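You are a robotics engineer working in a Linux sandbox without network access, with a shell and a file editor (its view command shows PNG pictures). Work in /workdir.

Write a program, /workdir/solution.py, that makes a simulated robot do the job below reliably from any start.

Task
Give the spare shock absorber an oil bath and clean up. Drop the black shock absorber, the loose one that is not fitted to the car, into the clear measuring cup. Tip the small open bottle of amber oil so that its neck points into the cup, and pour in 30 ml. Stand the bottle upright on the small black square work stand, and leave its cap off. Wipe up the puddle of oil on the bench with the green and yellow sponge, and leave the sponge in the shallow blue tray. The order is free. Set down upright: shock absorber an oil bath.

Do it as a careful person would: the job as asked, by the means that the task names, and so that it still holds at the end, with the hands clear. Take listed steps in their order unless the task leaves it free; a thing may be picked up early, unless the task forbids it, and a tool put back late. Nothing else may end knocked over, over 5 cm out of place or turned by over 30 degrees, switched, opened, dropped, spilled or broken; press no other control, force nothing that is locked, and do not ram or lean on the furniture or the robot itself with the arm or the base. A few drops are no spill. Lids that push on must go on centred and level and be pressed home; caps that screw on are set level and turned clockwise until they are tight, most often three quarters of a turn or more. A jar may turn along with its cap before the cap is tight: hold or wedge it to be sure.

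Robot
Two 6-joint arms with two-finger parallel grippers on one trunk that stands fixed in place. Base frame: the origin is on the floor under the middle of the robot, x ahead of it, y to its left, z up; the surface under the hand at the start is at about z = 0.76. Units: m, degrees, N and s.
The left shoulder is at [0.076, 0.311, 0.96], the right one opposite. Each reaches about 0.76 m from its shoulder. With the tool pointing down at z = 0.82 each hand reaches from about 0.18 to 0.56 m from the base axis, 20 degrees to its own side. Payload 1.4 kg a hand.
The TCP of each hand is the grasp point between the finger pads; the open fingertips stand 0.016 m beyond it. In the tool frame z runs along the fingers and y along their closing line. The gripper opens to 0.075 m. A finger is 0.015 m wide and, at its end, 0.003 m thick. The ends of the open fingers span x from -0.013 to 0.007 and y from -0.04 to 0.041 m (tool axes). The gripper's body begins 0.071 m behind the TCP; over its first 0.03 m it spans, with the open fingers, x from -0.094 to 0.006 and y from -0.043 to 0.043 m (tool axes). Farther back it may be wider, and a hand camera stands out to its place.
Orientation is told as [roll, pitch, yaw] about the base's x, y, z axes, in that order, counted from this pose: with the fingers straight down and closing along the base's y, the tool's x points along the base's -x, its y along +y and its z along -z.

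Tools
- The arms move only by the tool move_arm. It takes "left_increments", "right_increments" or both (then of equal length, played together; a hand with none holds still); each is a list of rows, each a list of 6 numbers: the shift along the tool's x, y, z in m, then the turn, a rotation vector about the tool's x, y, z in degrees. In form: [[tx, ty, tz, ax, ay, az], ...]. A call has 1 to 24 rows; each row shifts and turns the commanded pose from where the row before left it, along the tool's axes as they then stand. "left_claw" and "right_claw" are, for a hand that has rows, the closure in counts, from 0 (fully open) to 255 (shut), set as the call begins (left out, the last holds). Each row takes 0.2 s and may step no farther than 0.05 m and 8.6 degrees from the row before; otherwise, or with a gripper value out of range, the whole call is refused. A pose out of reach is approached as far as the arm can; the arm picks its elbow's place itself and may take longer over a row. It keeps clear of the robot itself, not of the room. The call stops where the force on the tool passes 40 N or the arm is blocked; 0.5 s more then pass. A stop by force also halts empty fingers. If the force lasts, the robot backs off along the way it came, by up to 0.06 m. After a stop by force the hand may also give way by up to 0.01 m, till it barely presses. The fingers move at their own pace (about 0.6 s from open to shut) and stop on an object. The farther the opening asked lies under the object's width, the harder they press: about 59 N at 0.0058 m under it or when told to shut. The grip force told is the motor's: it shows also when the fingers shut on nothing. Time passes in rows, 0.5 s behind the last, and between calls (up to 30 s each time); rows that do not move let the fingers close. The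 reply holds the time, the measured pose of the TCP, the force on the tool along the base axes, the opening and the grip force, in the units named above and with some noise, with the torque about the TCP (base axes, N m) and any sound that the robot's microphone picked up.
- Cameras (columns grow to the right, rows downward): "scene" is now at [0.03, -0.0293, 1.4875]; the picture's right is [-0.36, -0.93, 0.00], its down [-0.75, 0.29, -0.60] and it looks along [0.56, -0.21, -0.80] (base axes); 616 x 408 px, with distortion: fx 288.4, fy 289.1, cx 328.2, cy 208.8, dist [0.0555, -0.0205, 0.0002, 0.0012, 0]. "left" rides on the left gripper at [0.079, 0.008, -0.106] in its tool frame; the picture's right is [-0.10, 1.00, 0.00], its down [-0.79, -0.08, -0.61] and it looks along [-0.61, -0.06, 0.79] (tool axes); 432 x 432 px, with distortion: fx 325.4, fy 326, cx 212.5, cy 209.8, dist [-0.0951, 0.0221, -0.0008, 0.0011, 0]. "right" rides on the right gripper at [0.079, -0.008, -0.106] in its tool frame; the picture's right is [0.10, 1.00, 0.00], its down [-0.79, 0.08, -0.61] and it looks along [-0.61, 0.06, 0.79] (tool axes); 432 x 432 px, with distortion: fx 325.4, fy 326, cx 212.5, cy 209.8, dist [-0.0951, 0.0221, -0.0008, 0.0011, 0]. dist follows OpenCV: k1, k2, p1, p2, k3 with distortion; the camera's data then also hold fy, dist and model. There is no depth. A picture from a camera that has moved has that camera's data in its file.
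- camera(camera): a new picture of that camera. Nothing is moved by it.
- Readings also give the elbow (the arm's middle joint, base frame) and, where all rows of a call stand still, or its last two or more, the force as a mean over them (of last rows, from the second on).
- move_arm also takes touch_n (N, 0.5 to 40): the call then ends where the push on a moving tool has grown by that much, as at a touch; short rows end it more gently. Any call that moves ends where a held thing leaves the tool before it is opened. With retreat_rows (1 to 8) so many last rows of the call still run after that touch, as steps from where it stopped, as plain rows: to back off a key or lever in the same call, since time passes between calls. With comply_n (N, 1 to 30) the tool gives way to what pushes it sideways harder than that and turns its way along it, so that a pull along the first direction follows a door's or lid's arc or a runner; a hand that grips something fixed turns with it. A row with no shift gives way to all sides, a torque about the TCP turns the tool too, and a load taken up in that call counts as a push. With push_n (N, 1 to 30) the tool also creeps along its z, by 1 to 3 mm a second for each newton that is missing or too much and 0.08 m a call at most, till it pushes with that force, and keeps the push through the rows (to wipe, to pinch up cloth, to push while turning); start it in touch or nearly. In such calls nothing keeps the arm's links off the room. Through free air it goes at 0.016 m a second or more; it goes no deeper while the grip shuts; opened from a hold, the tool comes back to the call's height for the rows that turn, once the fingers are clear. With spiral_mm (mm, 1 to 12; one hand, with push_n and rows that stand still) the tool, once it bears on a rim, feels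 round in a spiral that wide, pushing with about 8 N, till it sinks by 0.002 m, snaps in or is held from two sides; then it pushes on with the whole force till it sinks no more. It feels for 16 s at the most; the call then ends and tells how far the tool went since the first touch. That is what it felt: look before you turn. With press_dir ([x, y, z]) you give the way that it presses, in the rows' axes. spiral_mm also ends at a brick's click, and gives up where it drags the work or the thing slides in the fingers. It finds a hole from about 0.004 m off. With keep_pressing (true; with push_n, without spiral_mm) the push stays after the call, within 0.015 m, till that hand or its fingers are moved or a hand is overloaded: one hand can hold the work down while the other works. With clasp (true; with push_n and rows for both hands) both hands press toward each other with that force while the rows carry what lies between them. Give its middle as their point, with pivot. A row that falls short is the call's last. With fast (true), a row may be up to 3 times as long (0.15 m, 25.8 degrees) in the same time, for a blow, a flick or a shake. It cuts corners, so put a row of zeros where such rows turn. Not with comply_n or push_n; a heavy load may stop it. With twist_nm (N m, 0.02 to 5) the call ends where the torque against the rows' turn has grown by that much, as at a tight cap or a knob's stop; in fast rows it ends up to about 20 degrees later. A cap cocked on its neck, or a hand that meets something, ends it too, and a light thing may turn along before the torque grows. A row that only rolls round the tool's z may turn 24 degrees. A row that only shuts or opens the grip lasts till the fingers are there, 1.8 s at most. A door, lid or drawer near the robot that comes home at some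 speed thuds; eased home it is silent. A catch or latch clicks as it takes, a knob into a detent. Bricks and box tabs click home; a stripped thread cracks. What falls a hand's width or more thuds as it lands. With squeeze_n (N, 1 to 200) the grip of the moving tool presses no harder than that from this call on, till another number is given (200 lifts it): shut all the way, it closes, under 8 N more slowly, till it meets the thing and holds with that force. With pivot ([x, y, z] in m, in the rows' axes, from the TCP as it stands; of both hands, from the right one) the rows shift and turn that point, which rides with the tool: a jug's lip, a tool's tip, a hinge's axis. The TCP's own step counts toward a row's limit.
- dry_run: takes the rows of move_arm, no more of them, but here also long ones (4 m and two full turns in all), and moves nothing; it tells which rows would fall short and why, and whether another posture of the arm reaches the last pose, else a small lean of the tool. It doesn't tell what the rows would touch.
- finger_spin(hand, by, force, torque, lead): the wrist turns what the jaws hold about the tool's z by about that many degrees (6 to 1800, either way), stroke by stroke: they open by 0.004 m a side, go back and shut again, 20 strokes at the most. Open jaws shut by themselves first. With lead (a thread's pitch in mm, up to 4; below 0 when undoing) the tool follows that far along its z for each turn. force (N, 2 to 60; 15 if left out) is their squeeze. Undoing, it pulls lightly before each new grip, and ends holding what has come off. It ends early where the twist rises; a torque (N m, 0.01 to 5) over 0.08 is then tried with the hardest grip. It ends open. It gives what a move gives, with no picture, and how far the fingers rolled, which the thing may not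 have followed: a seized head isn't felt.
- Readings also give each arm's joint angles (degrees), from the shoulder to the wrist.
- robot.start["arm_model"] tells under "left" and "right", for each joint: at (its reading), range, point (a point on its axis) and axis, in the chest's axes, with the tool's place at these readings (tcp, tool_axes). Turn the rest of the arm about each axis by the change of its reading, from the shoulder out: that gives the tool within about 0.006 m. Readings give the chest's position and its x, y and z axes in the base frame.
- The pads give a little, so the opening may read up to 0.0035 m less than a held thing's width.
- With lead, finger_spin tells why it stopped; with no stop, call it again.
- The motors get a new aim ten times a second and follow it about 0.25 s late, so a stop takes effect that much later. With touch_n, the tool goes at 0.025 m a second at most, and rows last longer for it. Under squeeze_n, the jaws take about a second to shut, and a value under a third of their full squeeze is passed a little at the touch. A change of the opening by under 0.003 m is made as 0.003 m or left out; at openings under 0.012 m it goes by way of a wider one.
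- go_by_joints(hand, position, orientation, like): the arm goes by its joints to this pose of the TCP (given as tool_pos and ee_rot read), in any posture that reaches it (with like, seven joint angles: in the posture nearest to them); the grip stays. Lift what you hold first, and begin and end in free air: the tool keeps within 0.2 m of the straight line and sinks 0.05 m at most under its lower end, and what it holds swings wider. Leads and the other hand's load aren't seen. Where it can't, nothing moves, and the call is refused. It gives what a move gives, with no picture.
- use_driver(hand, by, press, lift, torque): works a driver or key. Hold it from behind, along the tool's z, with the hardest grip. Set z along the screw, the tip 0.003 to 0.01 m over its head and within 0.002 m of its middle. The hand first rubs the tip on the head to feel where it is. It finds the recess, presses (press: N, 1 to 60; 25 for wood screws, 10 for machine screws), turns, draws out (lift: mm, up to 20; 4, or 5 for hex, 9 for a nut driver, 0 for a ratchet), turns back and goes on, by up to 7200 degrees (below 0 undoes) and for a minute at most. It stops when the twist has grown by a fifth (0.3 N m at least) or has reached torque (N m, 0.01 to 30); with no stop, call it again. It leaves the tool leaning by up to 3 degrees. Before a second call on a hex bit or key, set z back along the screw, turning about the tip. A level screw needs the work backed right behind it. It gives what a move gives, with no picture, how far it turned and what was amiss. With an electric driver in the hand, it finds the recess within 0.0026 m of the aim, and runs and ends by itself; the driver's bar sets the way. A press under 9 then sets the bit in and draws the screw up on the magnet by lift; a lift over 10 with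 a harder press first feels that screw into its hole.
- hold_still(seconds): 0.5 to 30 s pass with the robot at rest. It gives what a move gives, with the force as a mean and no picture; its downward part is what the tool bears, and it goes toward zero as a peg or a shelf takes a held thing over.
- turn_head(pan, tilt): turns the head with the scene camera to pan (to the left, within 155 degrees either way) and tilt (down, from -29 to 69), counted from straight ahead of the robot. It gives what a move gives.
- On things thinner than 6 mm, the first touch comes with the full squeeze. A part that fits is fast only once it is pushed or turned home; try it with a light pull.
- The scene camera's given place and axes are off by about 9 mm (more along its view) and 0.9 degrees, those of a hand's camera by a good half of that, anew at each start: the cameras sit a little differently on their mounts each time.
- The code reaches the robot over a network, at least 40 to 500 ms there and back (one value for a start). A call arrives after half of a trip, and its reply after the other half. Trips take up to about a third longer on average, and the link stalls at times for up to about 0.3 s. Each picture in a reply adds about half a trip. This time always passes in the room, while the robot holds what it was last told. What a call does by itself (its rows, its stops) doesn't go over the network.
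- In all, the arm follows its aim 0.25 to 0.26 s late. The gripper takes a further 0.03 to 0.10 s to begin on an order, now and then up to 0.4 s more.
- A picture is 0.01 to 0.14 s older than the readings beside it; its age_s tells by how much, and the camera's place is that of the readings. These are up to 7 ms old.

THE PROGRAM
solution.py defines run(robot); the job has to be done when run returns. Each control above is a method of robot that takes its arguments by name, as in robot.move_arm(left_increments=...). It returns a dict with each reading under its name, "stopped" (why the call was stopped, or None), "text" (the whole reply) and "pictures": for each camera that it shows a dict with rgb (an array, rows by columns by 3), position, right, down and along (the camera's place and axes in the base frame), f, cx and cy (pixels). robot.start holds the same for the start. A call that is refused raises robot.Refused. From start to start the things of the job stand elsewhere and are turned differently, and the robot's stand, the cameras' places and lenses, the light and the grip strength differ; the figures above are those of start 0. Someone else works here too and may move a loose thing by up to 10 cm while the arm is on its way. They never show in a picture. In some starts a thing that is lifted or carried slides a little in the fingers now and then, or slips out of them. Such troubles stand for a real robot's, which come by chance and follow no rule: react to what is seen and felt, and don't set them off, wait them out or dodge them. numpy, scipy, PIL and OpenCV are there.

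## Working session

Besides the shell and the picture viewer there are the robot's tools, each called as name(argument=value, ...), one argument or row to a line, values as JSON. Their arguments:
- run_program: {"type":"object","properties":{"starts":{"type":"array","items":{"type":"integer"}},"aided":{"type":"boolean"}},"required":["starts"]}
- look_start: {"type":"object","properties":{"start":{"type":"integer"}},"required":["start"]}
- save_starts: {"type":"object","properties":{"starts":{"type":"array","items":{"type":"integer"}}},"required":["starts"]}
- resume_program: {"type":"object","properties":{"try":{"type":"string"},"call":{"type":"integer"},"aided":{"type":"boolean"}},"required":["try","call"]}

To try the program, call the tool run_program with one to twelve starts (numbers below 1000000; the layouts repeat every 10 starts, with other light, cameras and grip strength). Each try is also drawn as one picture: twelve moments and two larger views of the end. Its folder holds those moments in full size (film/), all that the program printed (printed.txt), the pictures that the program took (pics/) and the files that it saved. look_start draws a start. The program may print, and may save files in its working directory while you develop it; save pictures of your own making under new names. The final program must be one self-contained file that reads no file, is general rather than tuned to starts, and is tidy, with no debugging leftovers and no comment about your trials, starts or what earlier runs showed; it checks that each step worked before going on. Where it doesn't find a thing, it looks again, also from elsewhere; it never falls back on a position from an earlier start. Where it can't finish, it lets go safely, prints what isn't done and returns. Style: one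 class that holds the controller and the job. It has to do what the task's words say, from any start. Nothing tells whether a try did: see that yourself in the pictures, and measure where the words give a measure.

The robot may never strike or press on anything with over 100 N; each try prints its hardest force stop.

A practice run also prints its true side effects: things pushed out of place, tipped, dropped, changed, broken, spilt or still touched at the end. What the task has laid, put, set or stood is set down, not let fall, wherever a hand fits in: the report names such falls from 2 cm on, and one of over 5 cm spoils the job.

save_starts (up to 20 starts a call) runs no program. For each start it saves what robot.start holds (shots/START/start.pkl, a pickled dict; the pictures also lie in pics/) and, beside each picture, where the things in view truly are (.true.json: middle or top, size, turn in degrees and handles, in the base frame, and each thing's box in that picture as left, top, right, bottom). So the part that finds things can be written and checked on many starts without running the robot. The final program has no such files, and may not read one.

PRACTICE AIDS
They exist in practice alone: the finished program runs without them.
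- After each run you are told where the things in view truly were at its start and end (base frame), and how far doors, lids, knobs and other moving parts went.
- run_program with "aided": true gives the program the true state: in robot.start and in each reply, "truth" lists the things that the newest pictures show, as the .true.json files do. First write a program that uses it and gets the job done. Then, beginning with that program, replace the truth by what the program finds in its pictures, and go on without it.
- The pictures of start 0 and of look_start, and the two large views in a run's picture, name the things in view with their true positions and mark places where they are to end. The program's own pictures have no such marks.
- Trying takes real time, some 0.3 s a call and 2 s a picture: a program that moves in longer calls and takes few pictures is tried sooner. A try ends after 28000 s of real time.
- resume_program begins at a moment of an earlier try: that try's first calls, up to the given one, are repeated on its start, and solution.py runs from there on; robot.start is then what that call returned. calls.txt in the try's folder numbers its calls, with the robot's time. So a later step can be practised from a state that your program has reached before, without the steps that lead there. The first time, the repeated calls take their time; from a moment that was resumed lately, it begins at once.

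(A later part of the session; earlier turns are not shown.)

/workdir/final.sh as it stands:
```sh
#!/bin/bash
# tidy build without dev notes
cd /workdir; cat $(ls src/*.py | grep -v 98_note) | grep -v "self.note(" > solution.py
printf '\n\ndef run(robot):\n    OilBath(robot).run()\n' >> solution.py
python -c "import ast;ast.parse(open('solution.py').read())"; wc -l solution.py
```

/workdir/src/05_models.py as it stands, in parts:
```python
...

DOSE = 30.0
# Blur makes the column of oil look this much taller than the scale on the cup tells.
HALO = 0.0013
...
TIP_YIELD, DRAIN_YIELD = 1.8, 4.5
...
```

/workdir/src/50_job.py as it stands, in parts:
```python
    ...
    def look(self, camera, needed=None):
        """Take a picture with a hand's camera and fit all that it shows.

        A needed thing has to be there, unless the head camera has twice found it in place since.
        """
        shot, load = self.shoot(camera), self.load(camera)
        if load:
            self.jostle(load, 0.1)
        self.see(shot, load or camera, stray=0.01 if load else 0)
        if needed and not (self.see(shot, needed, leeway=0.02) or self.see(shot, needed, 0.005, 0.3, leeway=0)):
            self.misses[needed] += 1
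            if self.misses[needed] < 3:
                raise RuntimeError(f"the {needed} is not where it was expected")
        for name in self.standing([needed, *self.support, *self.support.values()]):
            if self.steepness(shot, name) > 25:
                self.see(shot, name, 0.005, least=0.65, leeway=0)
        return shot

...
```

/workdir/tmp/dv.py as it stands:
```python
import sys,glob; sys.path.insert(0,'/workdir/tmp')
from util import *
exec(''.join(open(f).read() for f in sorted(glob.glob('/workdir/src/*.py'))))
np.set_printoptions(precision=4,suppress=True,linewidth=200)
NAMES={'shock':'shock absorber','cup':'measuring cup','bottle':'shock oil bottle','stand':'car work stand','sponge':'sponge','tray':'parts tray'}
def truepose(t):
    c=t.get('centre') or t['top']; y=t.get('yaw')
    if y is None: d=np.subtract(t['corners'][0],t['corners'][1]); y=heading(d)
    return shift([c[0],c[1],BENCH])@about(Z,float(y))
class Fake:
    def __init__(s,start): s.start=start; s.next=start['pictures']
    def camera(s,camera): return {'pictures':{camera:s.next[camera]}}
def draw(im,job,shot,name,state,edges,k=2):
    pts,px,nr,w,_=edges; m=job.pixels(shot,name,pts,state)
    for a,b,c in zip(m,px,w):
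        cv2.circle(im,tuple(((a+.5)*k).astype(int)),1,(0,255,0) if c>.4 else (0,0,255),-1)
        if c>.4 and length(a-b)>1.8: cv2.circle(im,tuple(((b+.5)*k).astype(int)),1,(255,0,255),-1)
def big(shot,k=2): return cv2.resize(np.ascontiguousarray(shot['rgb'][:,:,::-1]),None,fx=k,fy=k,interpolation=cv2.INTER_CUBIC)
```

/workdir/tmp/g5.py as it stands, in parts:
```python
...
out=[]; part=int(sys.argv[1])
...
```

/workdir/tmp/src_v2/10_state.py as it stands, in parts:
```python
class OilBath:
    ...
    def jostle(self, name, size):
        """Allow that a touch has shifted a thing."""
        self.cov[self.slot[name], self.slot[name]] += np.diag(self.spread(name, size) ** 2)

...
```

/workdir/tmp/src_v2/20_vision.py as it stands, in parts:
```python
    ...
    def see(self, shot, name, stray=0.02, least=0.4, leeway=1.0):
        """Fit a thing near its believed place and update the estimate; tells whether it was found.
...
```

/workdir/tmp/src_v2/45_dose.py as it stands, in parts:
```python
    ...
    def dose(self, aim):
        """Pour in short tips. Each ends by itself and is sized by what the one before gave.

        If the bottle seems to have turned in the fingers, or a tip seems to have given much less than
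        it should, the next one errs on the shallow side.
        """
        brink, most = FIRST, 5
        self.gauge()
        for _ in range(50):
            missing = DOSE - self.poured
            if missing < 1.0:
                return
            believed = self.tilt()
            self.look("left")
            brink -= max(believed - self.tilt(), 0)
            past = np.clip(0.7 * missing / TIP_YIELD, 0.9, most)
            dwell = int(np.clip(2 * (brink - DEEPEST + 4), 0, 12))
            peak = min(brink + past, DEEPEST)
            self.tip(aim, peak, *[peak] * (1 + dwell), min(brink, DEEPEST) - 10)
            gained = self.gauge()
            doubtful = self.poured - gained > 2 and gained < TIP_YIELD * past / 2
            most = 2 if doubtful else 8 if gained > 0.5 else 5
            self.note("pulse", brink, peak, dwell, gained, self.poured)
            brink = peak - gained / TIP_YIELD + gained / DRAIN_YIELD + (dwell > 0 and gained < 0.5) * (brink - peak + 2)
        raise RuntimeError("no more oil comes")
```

```bash
cd /workdir/tmp; python3 rp.py 030_start177:42,43,44+030_start171:45,46,47 shock 1.45; cat ../src/10_state.py
```

```text
030_start177 42 shock True [0.57 0.24]
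030_start177 43 shock True [0.54 0.01]
030_start177 44 shock True [0.48 0.85]
030_start171 45 shock True [0.57 0.21]
030_start171 46 shock True [0.61 0.05]
030_start171 47 shock True [0.46 1.64]
class OilBath:
    """The controller (kinematics, estimate, vision, motion, planning) and the job that it does."""

    def __init__(self, robot):
        self.robot = robot
        self.reading = start = robot.start
        chest = np.array(start["chest position"])
        self.shoulder, self.mount = {}, {}
        for side in SIDES:
            points = np.array(start["arm_model"][side]["point"]) @ np.array(start["chest axes"]) + chest
            self.shoulder[side] = np.r_[points[0, :2], points[1, 2]]
            self.mount[side] = np.linalg.inv(self.read_pose(side)) @ self.told_pose(start["pictures"][side])
        self.command = {side: self.read_pose(side) for side in SIDES}
        self.lead = dict.fromkeys(SIDES, 0.0)
        self.posture = {side: self.joints(side) for side in SIDES}

        spreads = {("mount", "scene"): [.005, .005, .008, .6, .6, .6]}
        for side in SIDES:
            spreads["joints", side] = [.5, .6, .6, 2, 2, 2]
            spreads["drift", side] = DRIFT
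            spreads["mount", side] = [.003, .003, .005, .4, .4, .4]
        spreads.update({name: np.zeros(6) for name in SHAPES})
        self.slot = {key: slice(6 * i, 6 * i + 6) for i, key in enumerate(spreads)}
        self.cov = np.diag(np.concatenate(list(spreads.values())) ** 2)
        self.state = np.zeros(len(self.cov))
        self.anchor = {}
        self.holder = {}
        self.support = {}
        self.origin = {}
        self.misses = {}
        self.white = {}
        self.shots = {}
        self.done = set()
        self.poured = 0.0
        self.puddle = None

    # ---------------------------------------------------------------- kinematics

    def skeleton(self, side, q):
        """Shoulder, elbow and the two joints of the wrist."""
        slopes = np.radians(np.cumsum(q[..., 1:4], -1))
        links = np.stack([np.sin(slopes), 0 * slopes, np.cos(slopes)], -1) * [[UPPER_ARM], [FOREARM], [WRIST_LINK]]
        points = SHOULDER_OFFSET * X + np.tri(4, 3, -1) @ links
        return apply(shift(self.shoulder[side]) @ about(Z, q[..., 0]), points)

    def forward(self, side, q):
        return (shift(self.skeleton(side, q)[..., 3, :]) @ about(Z, q[..., 0]) @ about(Y, q[..., 1:4].sum(-1))
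                @ about(X, -q[..., 4]) @ about(Z, q[..., 5]) @ shift(-WRIST))

    def inverse(self, side, pose):
        """Joint angles for a pose; a pose out of reach gives a straight elbow."""
        wrist = place(pose @ shift(WRIST)) - self.shoulder[side]
        azimuth = heading(wrist)
        local = about(Z, -azimuth) @ pose
        pitch = np.arctan2(local[..., 0, 2], local[..., 2, 2]) % (2 * np.pi)
        yaw = np.arcsin(np.clip(local[..., 1, 2], -1, 1))
        roll = heading((about(X, np.degrees(yaw)) @ about(Y, -np.degrees(pitch)) @ local)[..., :3, 0])
        out = length(wrist[..., :2]) - SHOULDER_OFFSET - WRIST_LINK * np.sin(pitch)
        up = wrist[..., 2] - WRIST_LINK * np.cos(pitch)
        elbow = np.arccos(np.clip((out ** 2 + up ** 2 - UPPER_ARM ** 2 - FOREARM ** 2)
                                  / (2 * UPPER_ARM * FOREARM), -1, 1))
        shoulder = np.arctan2(out, up) - np.arctan2(FOREARM * np.sin(elbow), UPPER_ARM + FOREARM * np.cos(elbow))
        return np.stack([azimuth, *np.degrees([shoulder, elbow, pitch - shoulder - elbow, yaw]), roll], -1)

    def slack(self, side, pose):
        """How far the joints stay from their limits at a pose; below zero it is out of reach."""
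        q = self.inverse(side, pose)
        return np.minimum(q - JOINT_LOW, JOINT_HIGH - q).min(-1)

    def read_pose(self, side):
        roll, pitch, yaw = self.reading[side + "_ee_rot"]
        return shift(self.reading[side + "_tool_pos"]) @ about(Z, yaw) @ about(Y, pitch) @ hand(0, 0, roll)

    def joints(self, side):
        return self.inverse(side, self.read_pose(side))

    def opening(self, side):
        return self.reading[side + "_opening"]

    # ---------------------------------------------------------------- estimate

    def offsets(self, side, state=None):
        state = self.state if state is None else state
        return state[..., self.slot["joints", side]] + state[..., self.slot["drift", side]]

    def tool(self, side, state=None):
        return self.forward(side, self.joints(side) + self.offsets(side, state))

    def pose(self, name, state=None):
        """Where a thing is; the name of an arm stands for its tool."""
        if name in SIDES:
            return self.tool(name, state)
        if name not in self.anchor:
            raise RuntimeError(f"the {name} has not been found")
        state = self.state if state is None else state
        pose = self.anchor[name] @ nudge(state[..., self.slot[name]])
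        return self.tool(self.holder[name], state) @ pose if name in self.holder else pose

    def grasp_of(self, name):
        """The tool's pose in the frame of the thing that it holds."""
        return np.linalg.inv(self.pose(name)) @ self.tool(self.holder[name])

    def loosened(self, name, spread):
        """The covariance with all that was known of one thing replaced by this spread."""
        cov, slot = self.cov.copy(), self.slot[name]
        cov[slot], cov[:, slot] = 0, 0
        cov[slot, slot] = np.diag(np.square(spread))
        return cov

    def spread(self, name, size=1.0):
        """How far a thing may have got from where it is believed to be."""
        if name in self.holder:
            return size * np.array([.015, .003, .015, 3, 15, 0 if name in ROUND else 5])
        if self.support.get(name) == "tray":
            return size * np.array([.03, .03, .01, 15, 15, 15])
        return size * np.array([.03, .03, 0, 0, 0, 0 if name in ROUND else 15])

    def assume(self, name, pose, on=None, size=1.0):
        """Start afresh with a thing at this pose: on the bench, on another thing or on an arm."""
        self.holder.pop(name, None)
        self.support.pop(name, None)
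        if on in SIDES:
            self.holder[name] = on
            pose = np.linalg.inv(self.tool(on)) @ pose
        elif on:
            self.support[name] = on
        self.anchor[name] = pose
        self.misses[name] = 0
        self.state[self.slot[name]] = 0
        self.cov = self.loosened(name, self.spread(name, size))

    def jostle(self, name, size):
        """Allow that a touch has shifted a thing."""
        self.cov[self.slot[name], self.slot[name]] += np.diag(self.spread(name, size) ** 2)

    def age(self, side):
        """The part of an arm's error that goes with its posture fades as the arm moves on."""
        q, slot = self.joints(side), self.slot["drift", side]
        kept = np.exp(-length(q - self.posture[side]) / 60 - 0.02)
        self.posture[side] = q
        self.state[slot] *= kept
        self.cov[slot] *= kept
        self.cov[:, slot] *= kept
        self.cov[slot, slot] += np.diag((1 - kept ** 2) * DRIFT ** 2)

    def correct(self, shot, name, edges, state, cov, rounds=2):
        """Robust iterated Kalman update by edges: new state, covariance and how surprising it was."""
        points, pixels, normals, weights, scale = edges
        steps = np.vstack([np.zeros(len(state)), 1e-5 * np.eye(len(state))])
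        depth = length(place(self.pose(name, state)) - place(self.camera(shot, state)))
        shared = 0.25 + (0.0004 * shot["f"] / depth) ** 2
        for _ in range(rounds):
            misses = ((self.pixels(shot, name, points, state + steps) - pixels) * normals).sum(-1)
            slope = (misses[1:] - misses[0]).T / 1e-5
            trust = weights / (1 + (misses[0] / scale) ** 2) + 1e-4
            noise = np.diag(0.5 * max(1, len(points) / 25) / trust) + shared * (1 + normals @ normals.T)
            expected = slope @ cov @ slope.T
            gain = np.linalg.solve(expected + noise, slope @ cov).T
            news = slope @ (state - self.state) - misses[0]
            state = self.state + gain @ news
        pull = np.linalg.solve(expected + noise, news)
        cov = cov - gain @ slope @ cov
        return state, (cov + cov.T) / 2, pull @ expected @ pull
```

View /workdir/tmp/a.png

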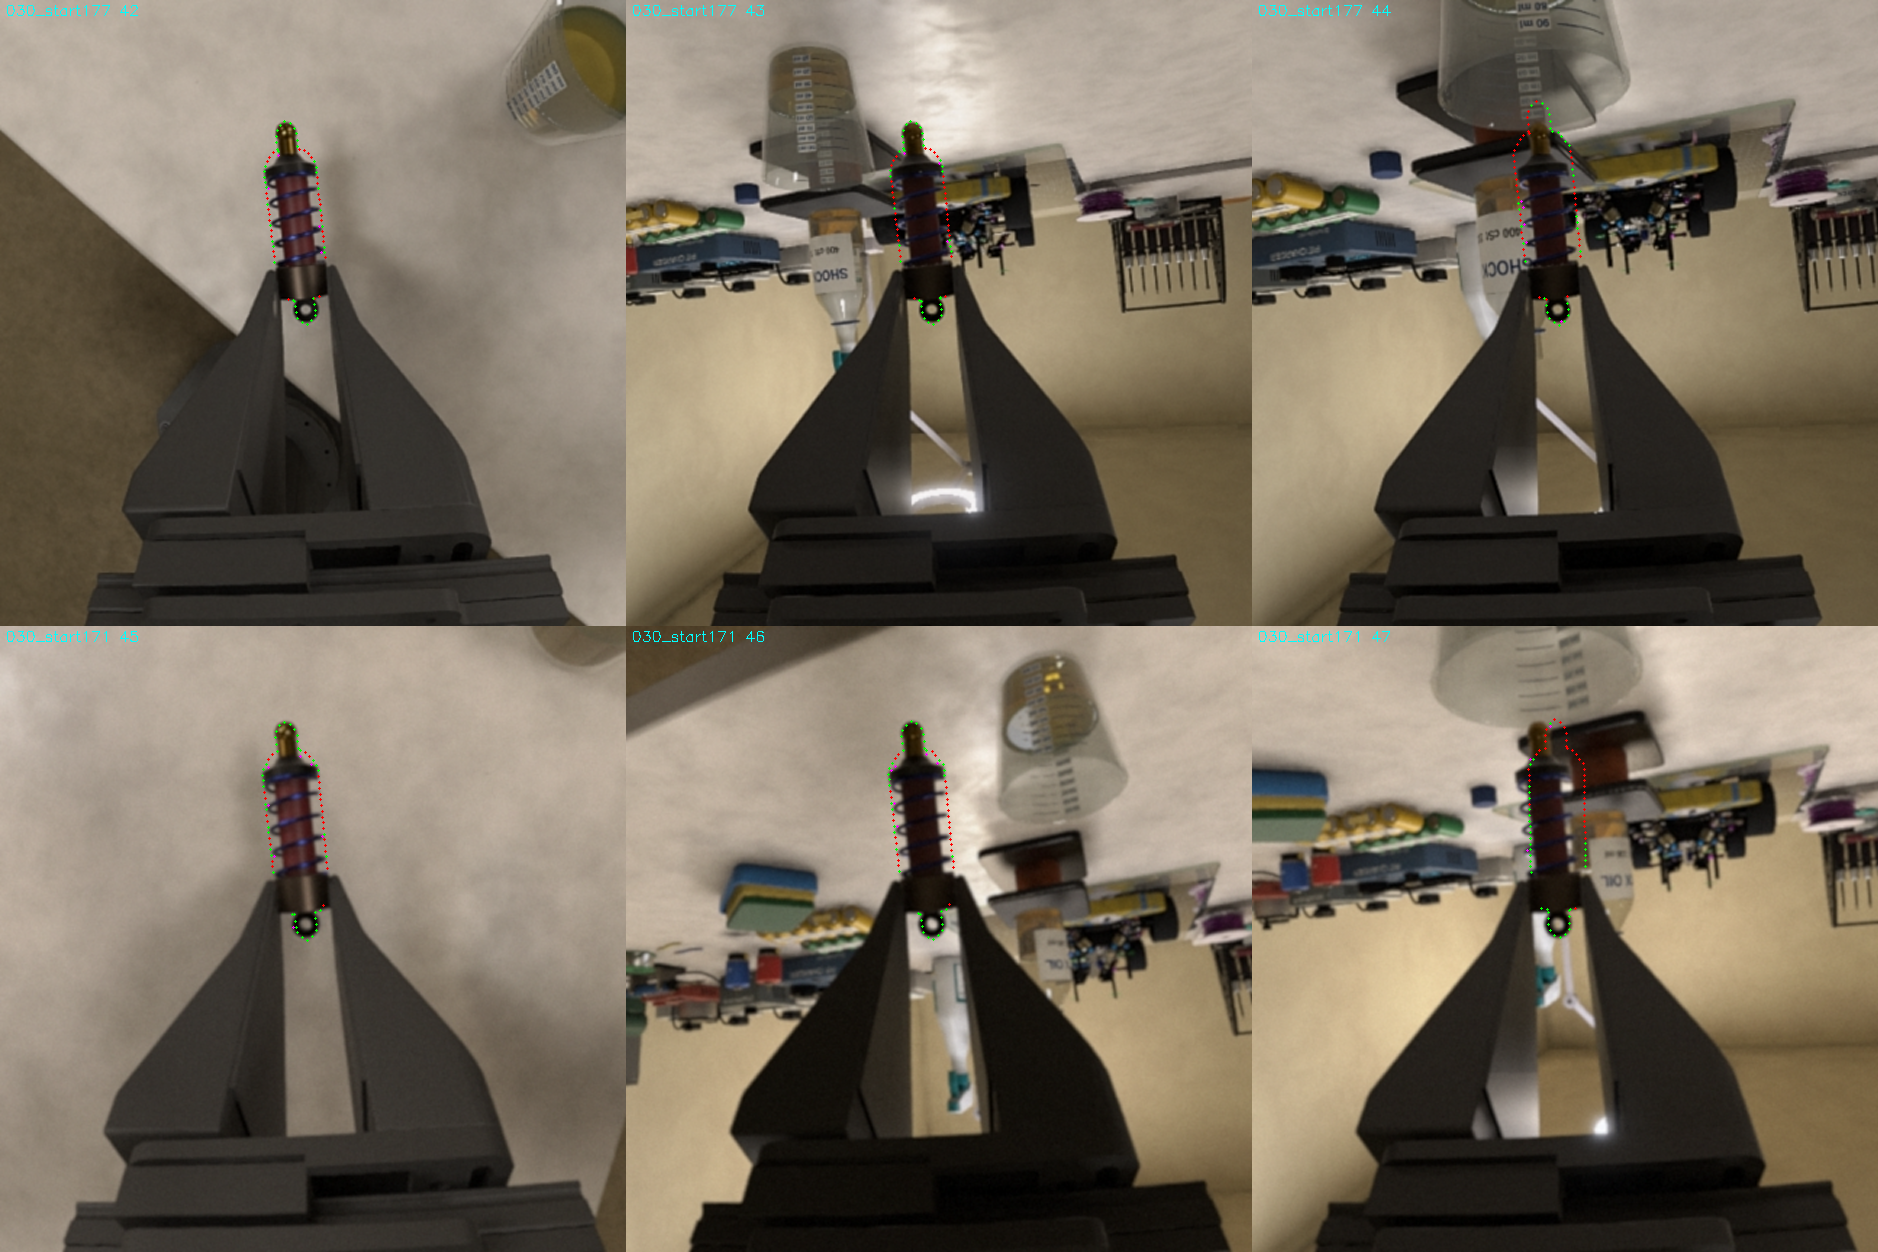

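```bash
cd /workdir; for d in runs/029_* runs/030_*; do echo -n "${d#runs/} "; awk '/grasping shock/{s=""} /^     shock/{s=s" |"$2" "$3" "$4" "$5" "$6" "$7" "$8} /releasing shock/{o=s" REL "$3" "$4" "$5} END{print o}' $d/out.txt;  grep "^     cup" $d/out.txt | tail -1; done; cat tmp/off.py | head -30
```

```text
029_start160  |ok q0.53 s2.02 u6.02 e(5 -1 -5) |NO q0.30 s4.85 e(12 2 -4)  |NO q0.23 s0.23 e(11 0 -2)  REL e(10 -1 -1)
     cup ok q0.64 s0.24 u1.22 e(7 1 0)
029_start162  |ok q0.69 s1.06 u4.19 e(-10 1 1) |ok q0.77 s0.54 u1.86 e(-9 1 -4) |ok q0.60 s0.07 u0.26 e(-9 -2 -3) REL e(-10 -3 -2)
     cup ok q0.85 s0.49 u0.62 e(-8 -2 0)
029_start163  |ok q0.59 s0.70 u7.89 e(-5 -6 6) |ok q0.77 s0.57 u6.18 e(-7 -3 -3) |ok q0.76 s0.20 u0.43 e(-8 -6 -1) REL e(-7 -3 -2)
     cup ok q0.67 s0.43 u0.45 e(-6 -5 0)
029_start166  |ok q0.56 s0.04 u0.37 e(3 6 1) |ok q0.56 s0.04 u0.54 e(3 11 -1) |ok q0.55 s0.01 u0.03 e(3 8 -1) REL e(2 8 -2)
     cup ok q0.57 s1.35 u1.82 e(3 9 0)
030_start137  |ok q0.60 s0.20 u1.32 e(-4 -3 0) |ok q0.53 s0.06 u0.14 e(-3 2 -1) |NO q0.39 s1.12 e(-4 0 -1)  REL e(-4 -1 -1)
     cup ok q0.58 s0.19 u1.92 e(-5 -2 0)
030_start171  |ok q0.57 s0.21 u1.89 e(-17 10 0) |ok q0.62 s0.11 u0.43 e(-10 4 1) |ok q0.46 s1.60 u23.57 e(-10 10 -1) REL e(-10 9 -0)
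     cup ok q0.76 s1.69 u2.22 e(-11 6 0)
030_start174  |ok q0.59 s0.14 u0.67 e(-5 5 1) |ok q0.54 s0.22 u1.67 e(-2 8 -0) |ok q0.42 s0.78 u12.12 e(-6 6 -4) REL e(-4 9 -1)
     cup ok q0.63 s5.54 u5.04 e(-2 7 0)
030_start175  |ok q0.69 s0.86 u4.28 e(-8 0 3) |ok q0.74 s2.01 u8.48 e(-11 -0 -2) |ok q0.67 s0.69 u1.22 e(-13 0 -2) REL e(-14 0 -2)
     cup ok q0.92 s0.41 u2.04 e(-8 -1 0)
030_start177  |ok q0.57 s0.24 u3.71 e(-6 -3 -0) |ok q0.54 s0.01 u0.05 e(-6 2 -1) |ok q0.48 s0.88 u15.80 e(-18 5 -1) REL e(-24 2 -4)
     cup ok q0.55 s0.33 u4.09 e(-9 -2 0)
030_start178  |ok q0.69 s0.67 u4.63 e(-1 3 5) |ok q0.42 s0.56 u4.05 e(-2 2 -1) |ok q0.71 s1.88 u5.53 e(-4 1 -3) REL e(-5 3 -2)
     cup ok q0.77 s0.23 u4.24 e(-0 2 0)
030_start179  |ok q0.61 s0.07 u0.31 e(1 1 1) |ok q0.58 s0.04 u0.26 e(1 2 -2) |ok q0.57 s0.02 u0.07 e(1 -1 -1) REL e(2 1 3)
     cup ok q0.57 s6.45 u5.81 e(1 -0 0)
030_start75  |ok q0.67 s0.82 u1.56 e(-7 3 4) |ok q0.62 s0.46 u1.00 e(-11 2 -2) |ok q0.71 s0.98 u2.83 e(-10 -0 -1) REL e(-11 4 -1)
     cup ok q0.78 s0.19 u0.56 e(-7 1 0)
"""offline helper: job(start) with true poses assumed"""
import pickle,json,glob,sys,types,numpy as np
src=''.join(open(f).read() for f in sorted(glob.glob('/workdir/src/*.py')))
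M=types.ModuleType('m'); exec(src,M.__dict__); globals().update({k:v for k,v in M.__dict__.items() if not k.startswith('__')})
np.set_printoptions(precision=3,suppress=True,linewidth=170)
def job(s,late=True):
    st=pickle.load(open(f'/workdir/shots/{s}/start.pkl','rb'))
    j=OilBath(types.SimpleNamespace(start=st)); j.note=lambda *a:None
    T={}
    for f in glob.glob(f'/workdir/shots/{s}/pics/*.true.json'):
        for t in json.load(open(f))['things']: T[t['name']]=t
    for n,k in (('shock','shock absorber'),('cup','measuring cup'),('stand','car work stand'),('tray','parts tray')):
        if k not in T: continue
        t=T[k]; c=t.get('centre') or t['top']
        j.assume(n,shift([c[0],c[1],BENCH])@about(Z,float(t['yaw'])),None,0.1)
    j.assume('bottle',shift(j.spot('stand')+Z*STAND_TOP),'stand',0.1)
    return j
if __name__=='__main__':
    for s in sorted(int(x.split('/')[-1]) for x in glob.glob('/workdir/shots/*')):
        j=job(s)
        if 'shock' not in j.anchor or 'cup' not in j.anchor: print(s,'hidden'); continue
        w=j.plan_shock(); g=w[-1]; p,c=j.bath_options(g); i=c.argmin()
        sh=np.linalg.inv(j.pose('cup'))@p[i]@np.linalg.inv(g)
        print(s,'shock',j.spot('shock')[:2],round(heading(j.pose('shock')[:3,0])),'cup',j.spot('cup')[:2],'sh',j.shoulder['left'],'grasp z',g[:3,2],'tau %.0f'%np.degrees(np.arccos(abs(sh[2,0]))),'z %.0f'%(1000*(sh@along(Z,.008))[2,3]))
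```

```bash
cd /workdir; python3 - <<'E'
import glob,re,collections
Q=collections.defaultdict(list)
for f in sorted(glob.glob('runs/02[1-9]*/out.txt')+glob.glob('runs/03*/out.txt')):
    held={}; first=False; cam=None
    for l in open(f):
        w=l.split()
        if not w: continue
        if w[0]=='grasping': held['right' if w[1]=='sponge' else 'left']=w[1]
        elif w[0]=='releasing': held.pop('right' if w[1]=='sponge' else 'left',None)
        elif w[0].startswith('#'): cam=w[1]; first=True
        elif first and len(w)>2 and w[1] in('ok','NO'):
            first=False
            if held.get(cam)==w[0]: Q[w[0]].append(float(w[2][1:]))
import numpy as np
for k,v in Q.items():
    v=np.array(v); print(k,len(v),np.percentile(v,[0,2,5,10,50,90]),((v>=.4)&(v<.5)).sum())
E
```

```text
sponge 202 [0.55   0.57   0.6005 0.63   0.73   0.8   ] 0
bottle 476 [0.49   0.655  0.6975 0.74   0.85   0.95  ] 1
shock 152 [0.23  0.32  0.381 0.422 0.6   0.76 ] 22
```

```bash
cd /workdir; cp -r src tmp/src_v3a; python3 - <<'E'
import re
def sub(f,a,b):
    s=open(f).read(); assert s.count(a)==1,(f,a,s.count(a)); open(f,'w').write(s.replace(a,b))
sub('src/50_job.py','''        if load:
            self.jostle(load, 0.1)
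        self.see(shot, load or camera, stray=0.01 if load else 0)
''','''        if load:
            self.jostle(load, 0.1)
            self.see(shot, load, stray=0.01, least=0.5)
        else:
            self.see(shot, camera, stray=0)
''')
sub('src/45_dose.py','past = np.clip(0.7 * missing / TIP_YIELD, 0.9, most)','past = np.clip(0.7 * (missing - TOP_UP) / TIP_YIELD, 0.9, most)')
sub('src/05_models.py','''DOSE = 30.0
''','''# Millilitres to pour, and how many of them are left to the smallest tips, since a short column reads low.
DOSE, TOP_UP = 30.0, 3.0
''')
E
cat src/30_motion.py; sed -n 1,150p src/40_plan.py
```

```text
    # ---------------------------------------------------------------- motion

    def load(self, side):
        return next((name for name, holder in self.holder.items() if holder == side), None)

    def holds(self, side, name):
        return GRIPS[name][0] < self.opening(side) < GRIPS[name][1] and self.reading[side + "_grip_force"] > 2.5

    def send(self, side, poses, **options):
        """Play poses in the robot's own reckoning, one row each unless they lie too far apart."""
        poses = list(poses)
        while poses:
            part = [self.command[side]]
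            while poses and len(part) <= 24:
                step = np.linalg.inv(part[-1]) @ poses[0]
                count = 1 + int(max(length(place(step)) / .049, length(rotvec(step)) / 8.5))
                part.append(poses.pop(0) if count == 1 else self.line(part[-1], poses[0], count)[0])
            steps = np.linalg.inv(part[:-1]) @ part[1:]
            rows = np.c_[place(steps), rotvec(steps)].tolist()
            self.reading = self.robot.move_arm(**{side + "_increments": rows}, **options)
            stopped, name = self.reading["stopped"], self.load(side)
            short = "out of reach" in self.reading["text"]
            self.command[side] = self.read_pose(side) if stopped or short else part[-1]
            self.note("sent", side, np.array(part[1:]))
            if name and not self.holds(side, name):
                self.set_free(name)
                raise RuntimeError(f"the {name} slipped from the fingers")
            if stopped and "left the tool" in stopped:
                poses = part[1 + int(re.search(r"row (\d+)", stopped)[1]):] + poses
            elif stopped or short:
                raise RuntimeError(f"the {side} arm was stopped: {stopped or 'out of reach'}")

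    def grip(self, side, opening, squeeze=200):
        claw = int(np.clip(255 * (1 - opening / OPEN), 0, 255))
        self.send(side, self.command[side][None], squeeze_n=squeeze, **{side + "_claw": claw})

    def drive(self, side, postures, rest=1):
        """Play true joint angles, one row each, leading each joint by what its friction holds back."""
        q = self.joints(side)
        sag = SAG + (self.load(side) == "bottle") * BOTTLE_SAG
        lead = np.clip(self.inverse(side, self.command[side]) - q, sag - 3 * FRICTION, sag + 3 * FRICTION)
        rows = []
        for aim in postures - self.offsets(side):
            step, q = aim - q, aim
            lead = np.where(step > 0, np.maximum(lead, np.minimum(lead + 5 * step, sag + FRICTION)),
                            np.minimum(lead, np.maximum(lead + 5 * step, sag - FRICTION)))
            rows.append(np.clip(q + lead, JOINT_LOW - ELBOW_RESERVE, JOINT_HIGH))
        self.lead[side] = lead
        self.send(side, self.forward(side, np.array(rows + rows[-1:] * rest)))

    def rebase(self, side):
        """An arm at rest in free air shows what it is told, give or take friction; a brush may have changed that."""
        told = self.forward(side, self.joints(side) + self.lead[side])
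        gap = np.linalg.inv(told) @ self.command[side]
        excess = max(1, length(place(gap)) / 0.013, length(rotvec(gap)) / 2.4)
        if excess > 1: self.note("rebased", place(gap), rotvec(gap))
        self.command[side] = told @ nudge(np.r_[place(gap), rotvec(gap)] / excess)

    @staticmethod
    def line(start, goal, count=12):
        share = np.arange(1, count + 1)[:, None] / count
        return (shift(share * (place(goal) - place(start))) @ start
                @ turn(share * rotvec(np.linalg.inv(start) @ goal)))

    def follow(self, side, path, pace=1.0):
        """Move through a dense run of poses, starting and ending gently."""
        path = np.r_[[self.tool(side)], path]
        postures = np.clip(self.inverse(side, path), JOINT_LOW - ELBOW_RESERVE, JOINT_HIGH)
        steps = np.linalg.inv(path[:-1]) @ path[1:]
        rows = np.max([length(place(steps)) / .036, length(rotvec(steps)) / 6.3,
                       np.abs(np.diff(postures, axis=0)).max(1) / 9], axis=0) / pace
        run = np.r_[0, np.cumsum(rows + 1e-6)]
        clock = np.linspace(0, 1, int(run[-1]) + 3)[1:]
        at = run[-1] * (clock - 0.25 * np.sin(2 * np.pi * clock) / (2 * np.pi))
        self.drive(side, np.stack([np.interp(at, run, joint) for joint in postures.T], -1))

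    def move(self, side, goal, pace=0.5):
        self.follow(side, self.line(self.tool(side), goal), pace)

    def press(self, side, goal, force):
        """Bear straight down with the fingertips: each soft joint is led by what that force bends it."""
        start, q = self.tool(side), self.inverse(side, goal)
        heights = place(self.forward(side, q + np.eye(7, 6)) @ along(Z, 0.016))[:, 2]
        levers = np.degrees(heights[6] - heights[:6])
        self.move(side, self.forward(side, q + force * levers * SOFTNESS), 0.15)
        self.move(side, start, 0.4)

    def settle(self, side, goal, within=0.002):
        for _ in range(3):
            if length(place(self.tool(side)) - place(goal)) < within:
                break
            self.drive(side, self.inverse(side, goal)[None])

    def travel(self, side, goal):
        """Go to a pose in free air, over whatever stands on the way or might have been put there."""
        start, name = self.tool(side), self.load(side)
        if name == "bottle":
            path = np.r_[[start], self.line(start, goal, 30)]
        else:
            path = self.forward(side, np.linspace(self.inverse(side, start), self.inverse(side, goal), 31))
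        balls = self.balls(self.opening(side), name)
        lowest = (apply(path, balls[:, :3])[..., 2] - balls[:, 3]).min(1) - BENCH
        apart = length(place(path)[:, None, :2] - place(path)[None, :, :2])
        cruise = 0.04 if name else np.clip(1.5 * np.minimum(apart[0], apart[-1]), 0.04, MOUTH + 0.02)
        need = np.maximum(0.02 - self.room(path, balls, beside=0.02), cruise - lowest)
        raised = self.eased(side, along(Z, np.maximum((need - apart).max(1), 0)) @ path)
        self.follow(side, np.r_[self.line(start, raised[0], 3), raised[1:], self.line(raised[-1], goal, 3)],
                    0.7 if name == "bottle" else 1.0)
        self.rebase(side)
        if length(place(self.tool(side)) - place(goal)) > 0.03:
            raise RuntimeError(f"the {side} arm was held back")

    def eased(self, side, poses):
        """The poses, with the fingers tipped outward as far as it takes to bring them within reach."""
        outward = about(Z, heading(place(poses) - self.shoulder[side]))[..., :3, 1]
        tips = np.multiply.outer(np.arange(0, -31, -1.5), outward)
        options = shift(place(poses)) @ turn(tips) @ shift(-place(poses)) @ poses
        reached = self.inverse(side, options)[..., 2] > JOINT_LOW[2] + 10
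        return np.take_along_axis(options, reached.argmax(0)[None, ..., None, None], 0)[0]

    def park(self, side):
        goal = shift([0.25, 0.5 if side == "left" else -0.5, 1.03]) @ hand(0, 10)
        if self.load(side) == "bottle":
            goal = shift([0.48, 0.48, 0.83]) @ about(Z, 15.0) @ self.grasp_of("bottle")
        if length(place(self.tool(side)) - place(goal)) > 0.04:
            self.travel(side, goal)

    def rise(self, side, height):
        self.move(side, self.eased(side, along(Z, height) @ self.tool(side)))

    # ---------------------------------------------------------------- planning

    def balls(self, opening, name=None):
        """The gripper and what it holds, as balls (x, y, z, radius) in the tool frame."""
        finger = FINGER_BALLS + (0, opening / 2, 0, 0)
        balls = np.r_[finger, finger * (1, -1, 1, 1), BODY_BALLS]
        if name:
            points = apply(np.linalg.inv(self.grasp_of(name)), CLOUDS[name][::1 if name == "bottle" else 4])
            balls = np.r_[balls, np.c_[points, np.zeros(len(points))]]
        return balls

    def bulk(self, side, q):
        """A whole arm at these joint angles, as the centres and radii of balls."""
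        joints = self.skeleton(side, q)
        limbs = [joints[..., :-1, :] + share * np.diff(joints, axis=-2) for share in (0.25, 0.5, 0.75, 1)]
        balls = self.balls(self.opening(side), self.load(side))
        balls = balls[(balls[:, 3] > 0.01) | (np.arange(len(balls)) % len(FINGER_BALLS) == 0)]
        return (np.concatenate(limbs + [apply(self.forward(side, q), balls[:, :3])], -2),
                np.r_[np.full(12, LIMB_RADIUS), balls[:, 3]])

    @staticmethod
    def spacing(first, second):
        """The least gap between each of some sets of balls and each of some others."""
        (mine, my_radii), (theirs, their_radii) = first, second
        gaps = cdist(mine.reshape(-1, 3), theirs.reshape(-1, 3))
        gaps = gaps.reshape(len(mine), -1, len(my_radii), theirs[..., 0].size)
        gaps = (gaps - my_radii[:, None]).min((1, 2)).reshape(len(mine), len(theirs), -1, len(their_radii))
        return (gaps - their_radii).min((2, 3))

    def standing(self, skip):
        return [name for name in self.anchor if name not in skip and name not in self.holder]

    def aside(self, name, points):
        """How far points lie beside a thing's footprint."""
        long, wide, rounding, _ = FOOTPRINTS[name]
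        local = apply(np.linalg.inv(self.pose(name)), points)
        return length(np.maximum(np.abs(local[..., :2]) - (long, wide), 0)) - rounding

    def room(self, poses, balls, skip=(), beside=0.008, slope=3, hollow=None):
        """How far the balls could sink at each pose before they came near a thing on the bench."""
        centres, radii = apply(poses, balls[:, :3]), balls[:, 3]
        above = TRUNK_TOP - 3 * np.maximum(centres[..., 0] - radii - TRUNK_FRONT, 0)
        for name in self.standing(skip):
            aside = np.abs(self.aside(name, centres)) if name == hollow else self.aside(name, centres)
            top = self.spot(name)[2] + FOOTPRINTS[name][3]
            above = np.maximum(above, top - slope * np.maximum(aside - radii - beside, 0))
        return (centres[..., 2] - radii - above).min(-1)

    def strain(self, side, poses, balls=None, skip=(), tight=False):
        """The cost of poses for being near the joints' limits or near other things; tight ones may pass very near."""
        slack = self.slack(side, poses)
        cost = 10 * ramp(slack, 15, 0) ** 2 + NEVER * (slack < 0)
        if balls is not None:
            room = self.room(poses, balls, skip)
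            least = self.room(poses, balls, skip, 0.004, 30) if tight else room
            cost = cost + 15 * ramp(room, 0.035, 0) ** 2 + 100 * ramp(room, 0, -0.05) + NEVER * (least < 0)
        return cost

    @staticmethod
    def cheapest(cost, purpose):
        if not np.min(cost) < NEVER:
            raise RuntimeError(f"there is no free way to {purpose}")
        return np.unravel_index(np.argmin(cost), np.shape(cost))

    def spot(self, name):
        return place(self.pose(name))

    def viewpoint(self, side, target, distance, swing=0.0):
        """A pose that points the fingers at a target from a distance, as steeply as reach allows."""
        yaw, lean = grid(np.arange(-20, 21, 10), np.arange(5, 60, 5))
        poses = (shift(target) @ hand(heading(target - self.shoulder[side]) + swing + yaw, lean)
                 @ along(Z, -distance))
        cost = self.strain(side, poses, self.balls(OPEN, self.load(side))) + 0.1 * lean + 0.1 * np.abs(yaw)
        return poses[self.cheapest(cost, "look at the bench")]

    def vantage(self, side, name, goal):
        """A pose near a goal from which the hand's camera sees a thing past what the hand holds."""
        shot, load = self.shots[side], self.load(side)
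        self.hide(shot, None, [load])
        x, y, z, yaw, back = grid(np.arange(-.12, .05, .04), np.arange(-.12, .13, .04), [.05, .08],
                                  np.arange(-40, 41, 20), [0, 15, 30] + [40] * (load != "bottle"))
        poses = shift(np.c_[x, y, z] + place(goal)) @ about(Z, yaw) @ shift(-place(goal)) @ goal @ about(Y, back)
        pixels = self.lens(shot, apply(np.linalg.inv(poses @ self.mount[side]) @ self.pose(name), CLOUDS[name]))
        hidden = self.sample(shot["hidden"].astype(np.float32), pixels, 1).mean(-1)
        cost = (self.strain(side, poses, self.balls(self.opening(side), load)) + 50 * length(np.c_[x, y, z])
                + 20 * hidden + 80 * hidden ** 2 + 0.1 * back + 0.08 * np.abs(yaw))
        return poses[self.cheapest(cost, f"look at the {name}")]

    def plan_bottle(self):
        """Tool poses in the bottle's frame: two to look from, then the grasp."""
        bottle = self.pose("bottle")
        yaw, lean, rise = grid(np.arange(-100, 61, 5), [60, 63], [0.03, 0.055])
        grasps = along(Z, 0.055 + 0.001 * (lean - 60)) @ hand(0, lean)
        backs = [shift(share * (np.outer(rise, Z) - 0.065 * X)) for share in (1, 0.45, 0)]
        ways = about(Z, yaw)[:, None] @ np.stack([back @ grasps for back in backs], 1)
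        ways = np.linalg.inv(bottle) @ shift(place(bottle)) @ ways
        cost = (self.strain("left", bottle @ ways, self.balls(OPEN), ["bottle"]).max(1)
                + self.stand_options(grasps[:, None])[1].min(1) + (lean - 60) + 60 * rise
                + 0.03 * np.abs(yaw - heading(place(bottle) - self.shoulder["left"])))
        return ways[self.cheapest(cost, "take the bottle")]

    def stand_options(self, grasp):
        """Tool poses that stand the held bottle on the work stand, and their costs.

        At the end of the arm's reach it is set a little short of the middle, or on the near edge of its foot.
        """
        stand = self.spot("stand")
        yaw, short, tip = grid(np.arange(-50, 51, 10), [0, 0.007, 0.014], [0, 3, 6])
        facing = about(Z, heading(stand - self.shoulder["left"]))
        poses = (shift(stand + Z * STAND_TOP) @ facing @ along(X, -short) @ about(Z, yaw)
                 @ along(X, -0.021) @ about(Y, -tip) @ along(X, 0.021) @ grasp)
        cost = sum(self.strain("left", pose, self.balls(OPEN), ["stand", "bottle"])
                   for pose in (poses, along(Z, 0.03) @ poses, poses @ along(Z, -0.06)))
        return poses, cost + 0.03 * np.abs(yaw) + 300 * short + 2 * tip

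    def pouring(self, azimuth, spin, tilts):
        """Tool poses that tip the held bottle toward an azimuth, its mouth low over the cup."""
        poses = (shift(self.spot("cup") + Z * CUP_HEIGHT) @ about(Z, azimuth) @ along(X, -0.008)
                 @ about(Y, tilts) @ about(Z, -spin) @ along(Z, -MOUTH) @ self.grasp_of("bottle"))
        balls = self.balls(self.opening("left"), "bottle")
        lowest = (apply(poses, balls[:, :3])[..., 2] - balls[:, 3]).min(-1) - BENCH
        lift = np.maximum(0.010 + 0.008 * ramp(tilts, 95, 75) - self.room(poses, balls),
                          0.03 + 0.05 * ramp(tilts, 60, READY) - lowest)
        return along(Z, lift) @ poses, lift

    def plan_pour(self):
        """Which way to tip the bottle, and from where the right hand's camera watches the cup."""
        cup = self.spot("cup")
        azimuth, spin = grid(np.arange(-180, 180, 15), np.arange(-60, 61, 15))
        poses, lift = self.pouring(azimuth[:, None], spin[:, None], np.array([READY, 55, 70, 85, 100, DEEPEST]))
        pour_cost = self.strain("left", poses).max(1) + 400 * lift[:, 2:].mean(1)
        pours = np.argsort(pour_cost)[:20]
        pourer, radii = self.bulk("left", self.inverse("left", poses[pours]))

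        bearing, distance, slope = grid(np.arange(10, 141, 10), np.arange(.26, .47, .04), [16, 22, 28])
        sights = shift(cup + Z * 0.02) @ about(Z, bearing) @ about(Y, slope)
        watches = (shift(place(sights @ along(X, -distance))) @ hand(bearing, 68 - slope)
                   @ shift(-place(self.mount["right"])))
        rays = np.stack(grid(np.arange(-.16, .07, .02), [-.02, 0, .02], [0], [.004]), -1)
        backdrop = np.stack(grid(np.arange(.03, .17, .02), [-.035, 0, .035], [0]), -1)
        behind = apply(shift(cup) @ about(Z, bearing), backdrop)
        overview = self.shots["scene"]
        tinted = self.sample(self.material(overview, "bath"), self.pixels(overview, None, behind), 0).mean(-1)
        watch_cost = (self.strain("right", watches, self.balls(OPEN)) + 30 * distance + 0.25 * slope + 25 * tinted
                      + 8 * ramp(self.room(sights, rays[rays[:, 0] > 0], ["cup", "shock"]), 0, -.02)
                      + 30 * ramp(self.room(sights, rays[rays[:, 0] < 0], ["cup"]), .02, 0))
        views = np.argsort(watch_cost)[:90]

        ways = np.linspace(self.joints("right"), self.inverse("right", watches[views]), 12, axis=1)
        apart = np.minimum(self.spacing((pourer[:, :1], radii), self.bulk("right", ways[:, 6:])),
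```

```bash
cd /workdir; ./final.sh; awk 'length>120{print FILENAME": "FNR}' solution.py; grep -n "note\|truth\|open(\|pickle\|import" solution.py; python3 -m pyflakes solution.py 2>&1 | head; python3 - <<'E'
import ast,re,collections
s=open('/workdir/solution.py').read(); t=ast.parse(s)
names=[n.name for n in ast.walk(t) if isinstance(n,ast.FunctionDef)]+[x.id for n in t.body if isinstance(n,ast.Assign) for tg in n.targets for x in ast.walk(tg) if isinstance(x,ast.Name)]
for n in names:
    if len(re.findall(r'\b'+n+r'\b',s))<2: print('unused',n)
for f in ast.walk(t):
    if isinstance(f,ast.FunctionDef):
        st={x.id for x in ast.walk(f) if isinstance(x,ast.Name) and isinstance(x.ctx,ast.Store)}
        ld={x.id for x in ast.walk(f) if isinstance(x,ast.Name) and isinstance(x.ctx,ast.Load)}
        if st-ld-{'_'}: print(f.name,st-ld-{'_'})
E
cp solution.py tmp/final_v3.py; md5sum solution.py
```

```text
1452 solution.py
7:import re
9:import cv2
10:import numpy as np
11:from scipy import ndimage
12:from scipy.spatial.distance import cdist
13:from scipy.spatial.transform import Rotation
python3.13: No module named pyflakes
unused __init__
ca232463d4461febf7f97e5ae41816bb  solution.py
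```

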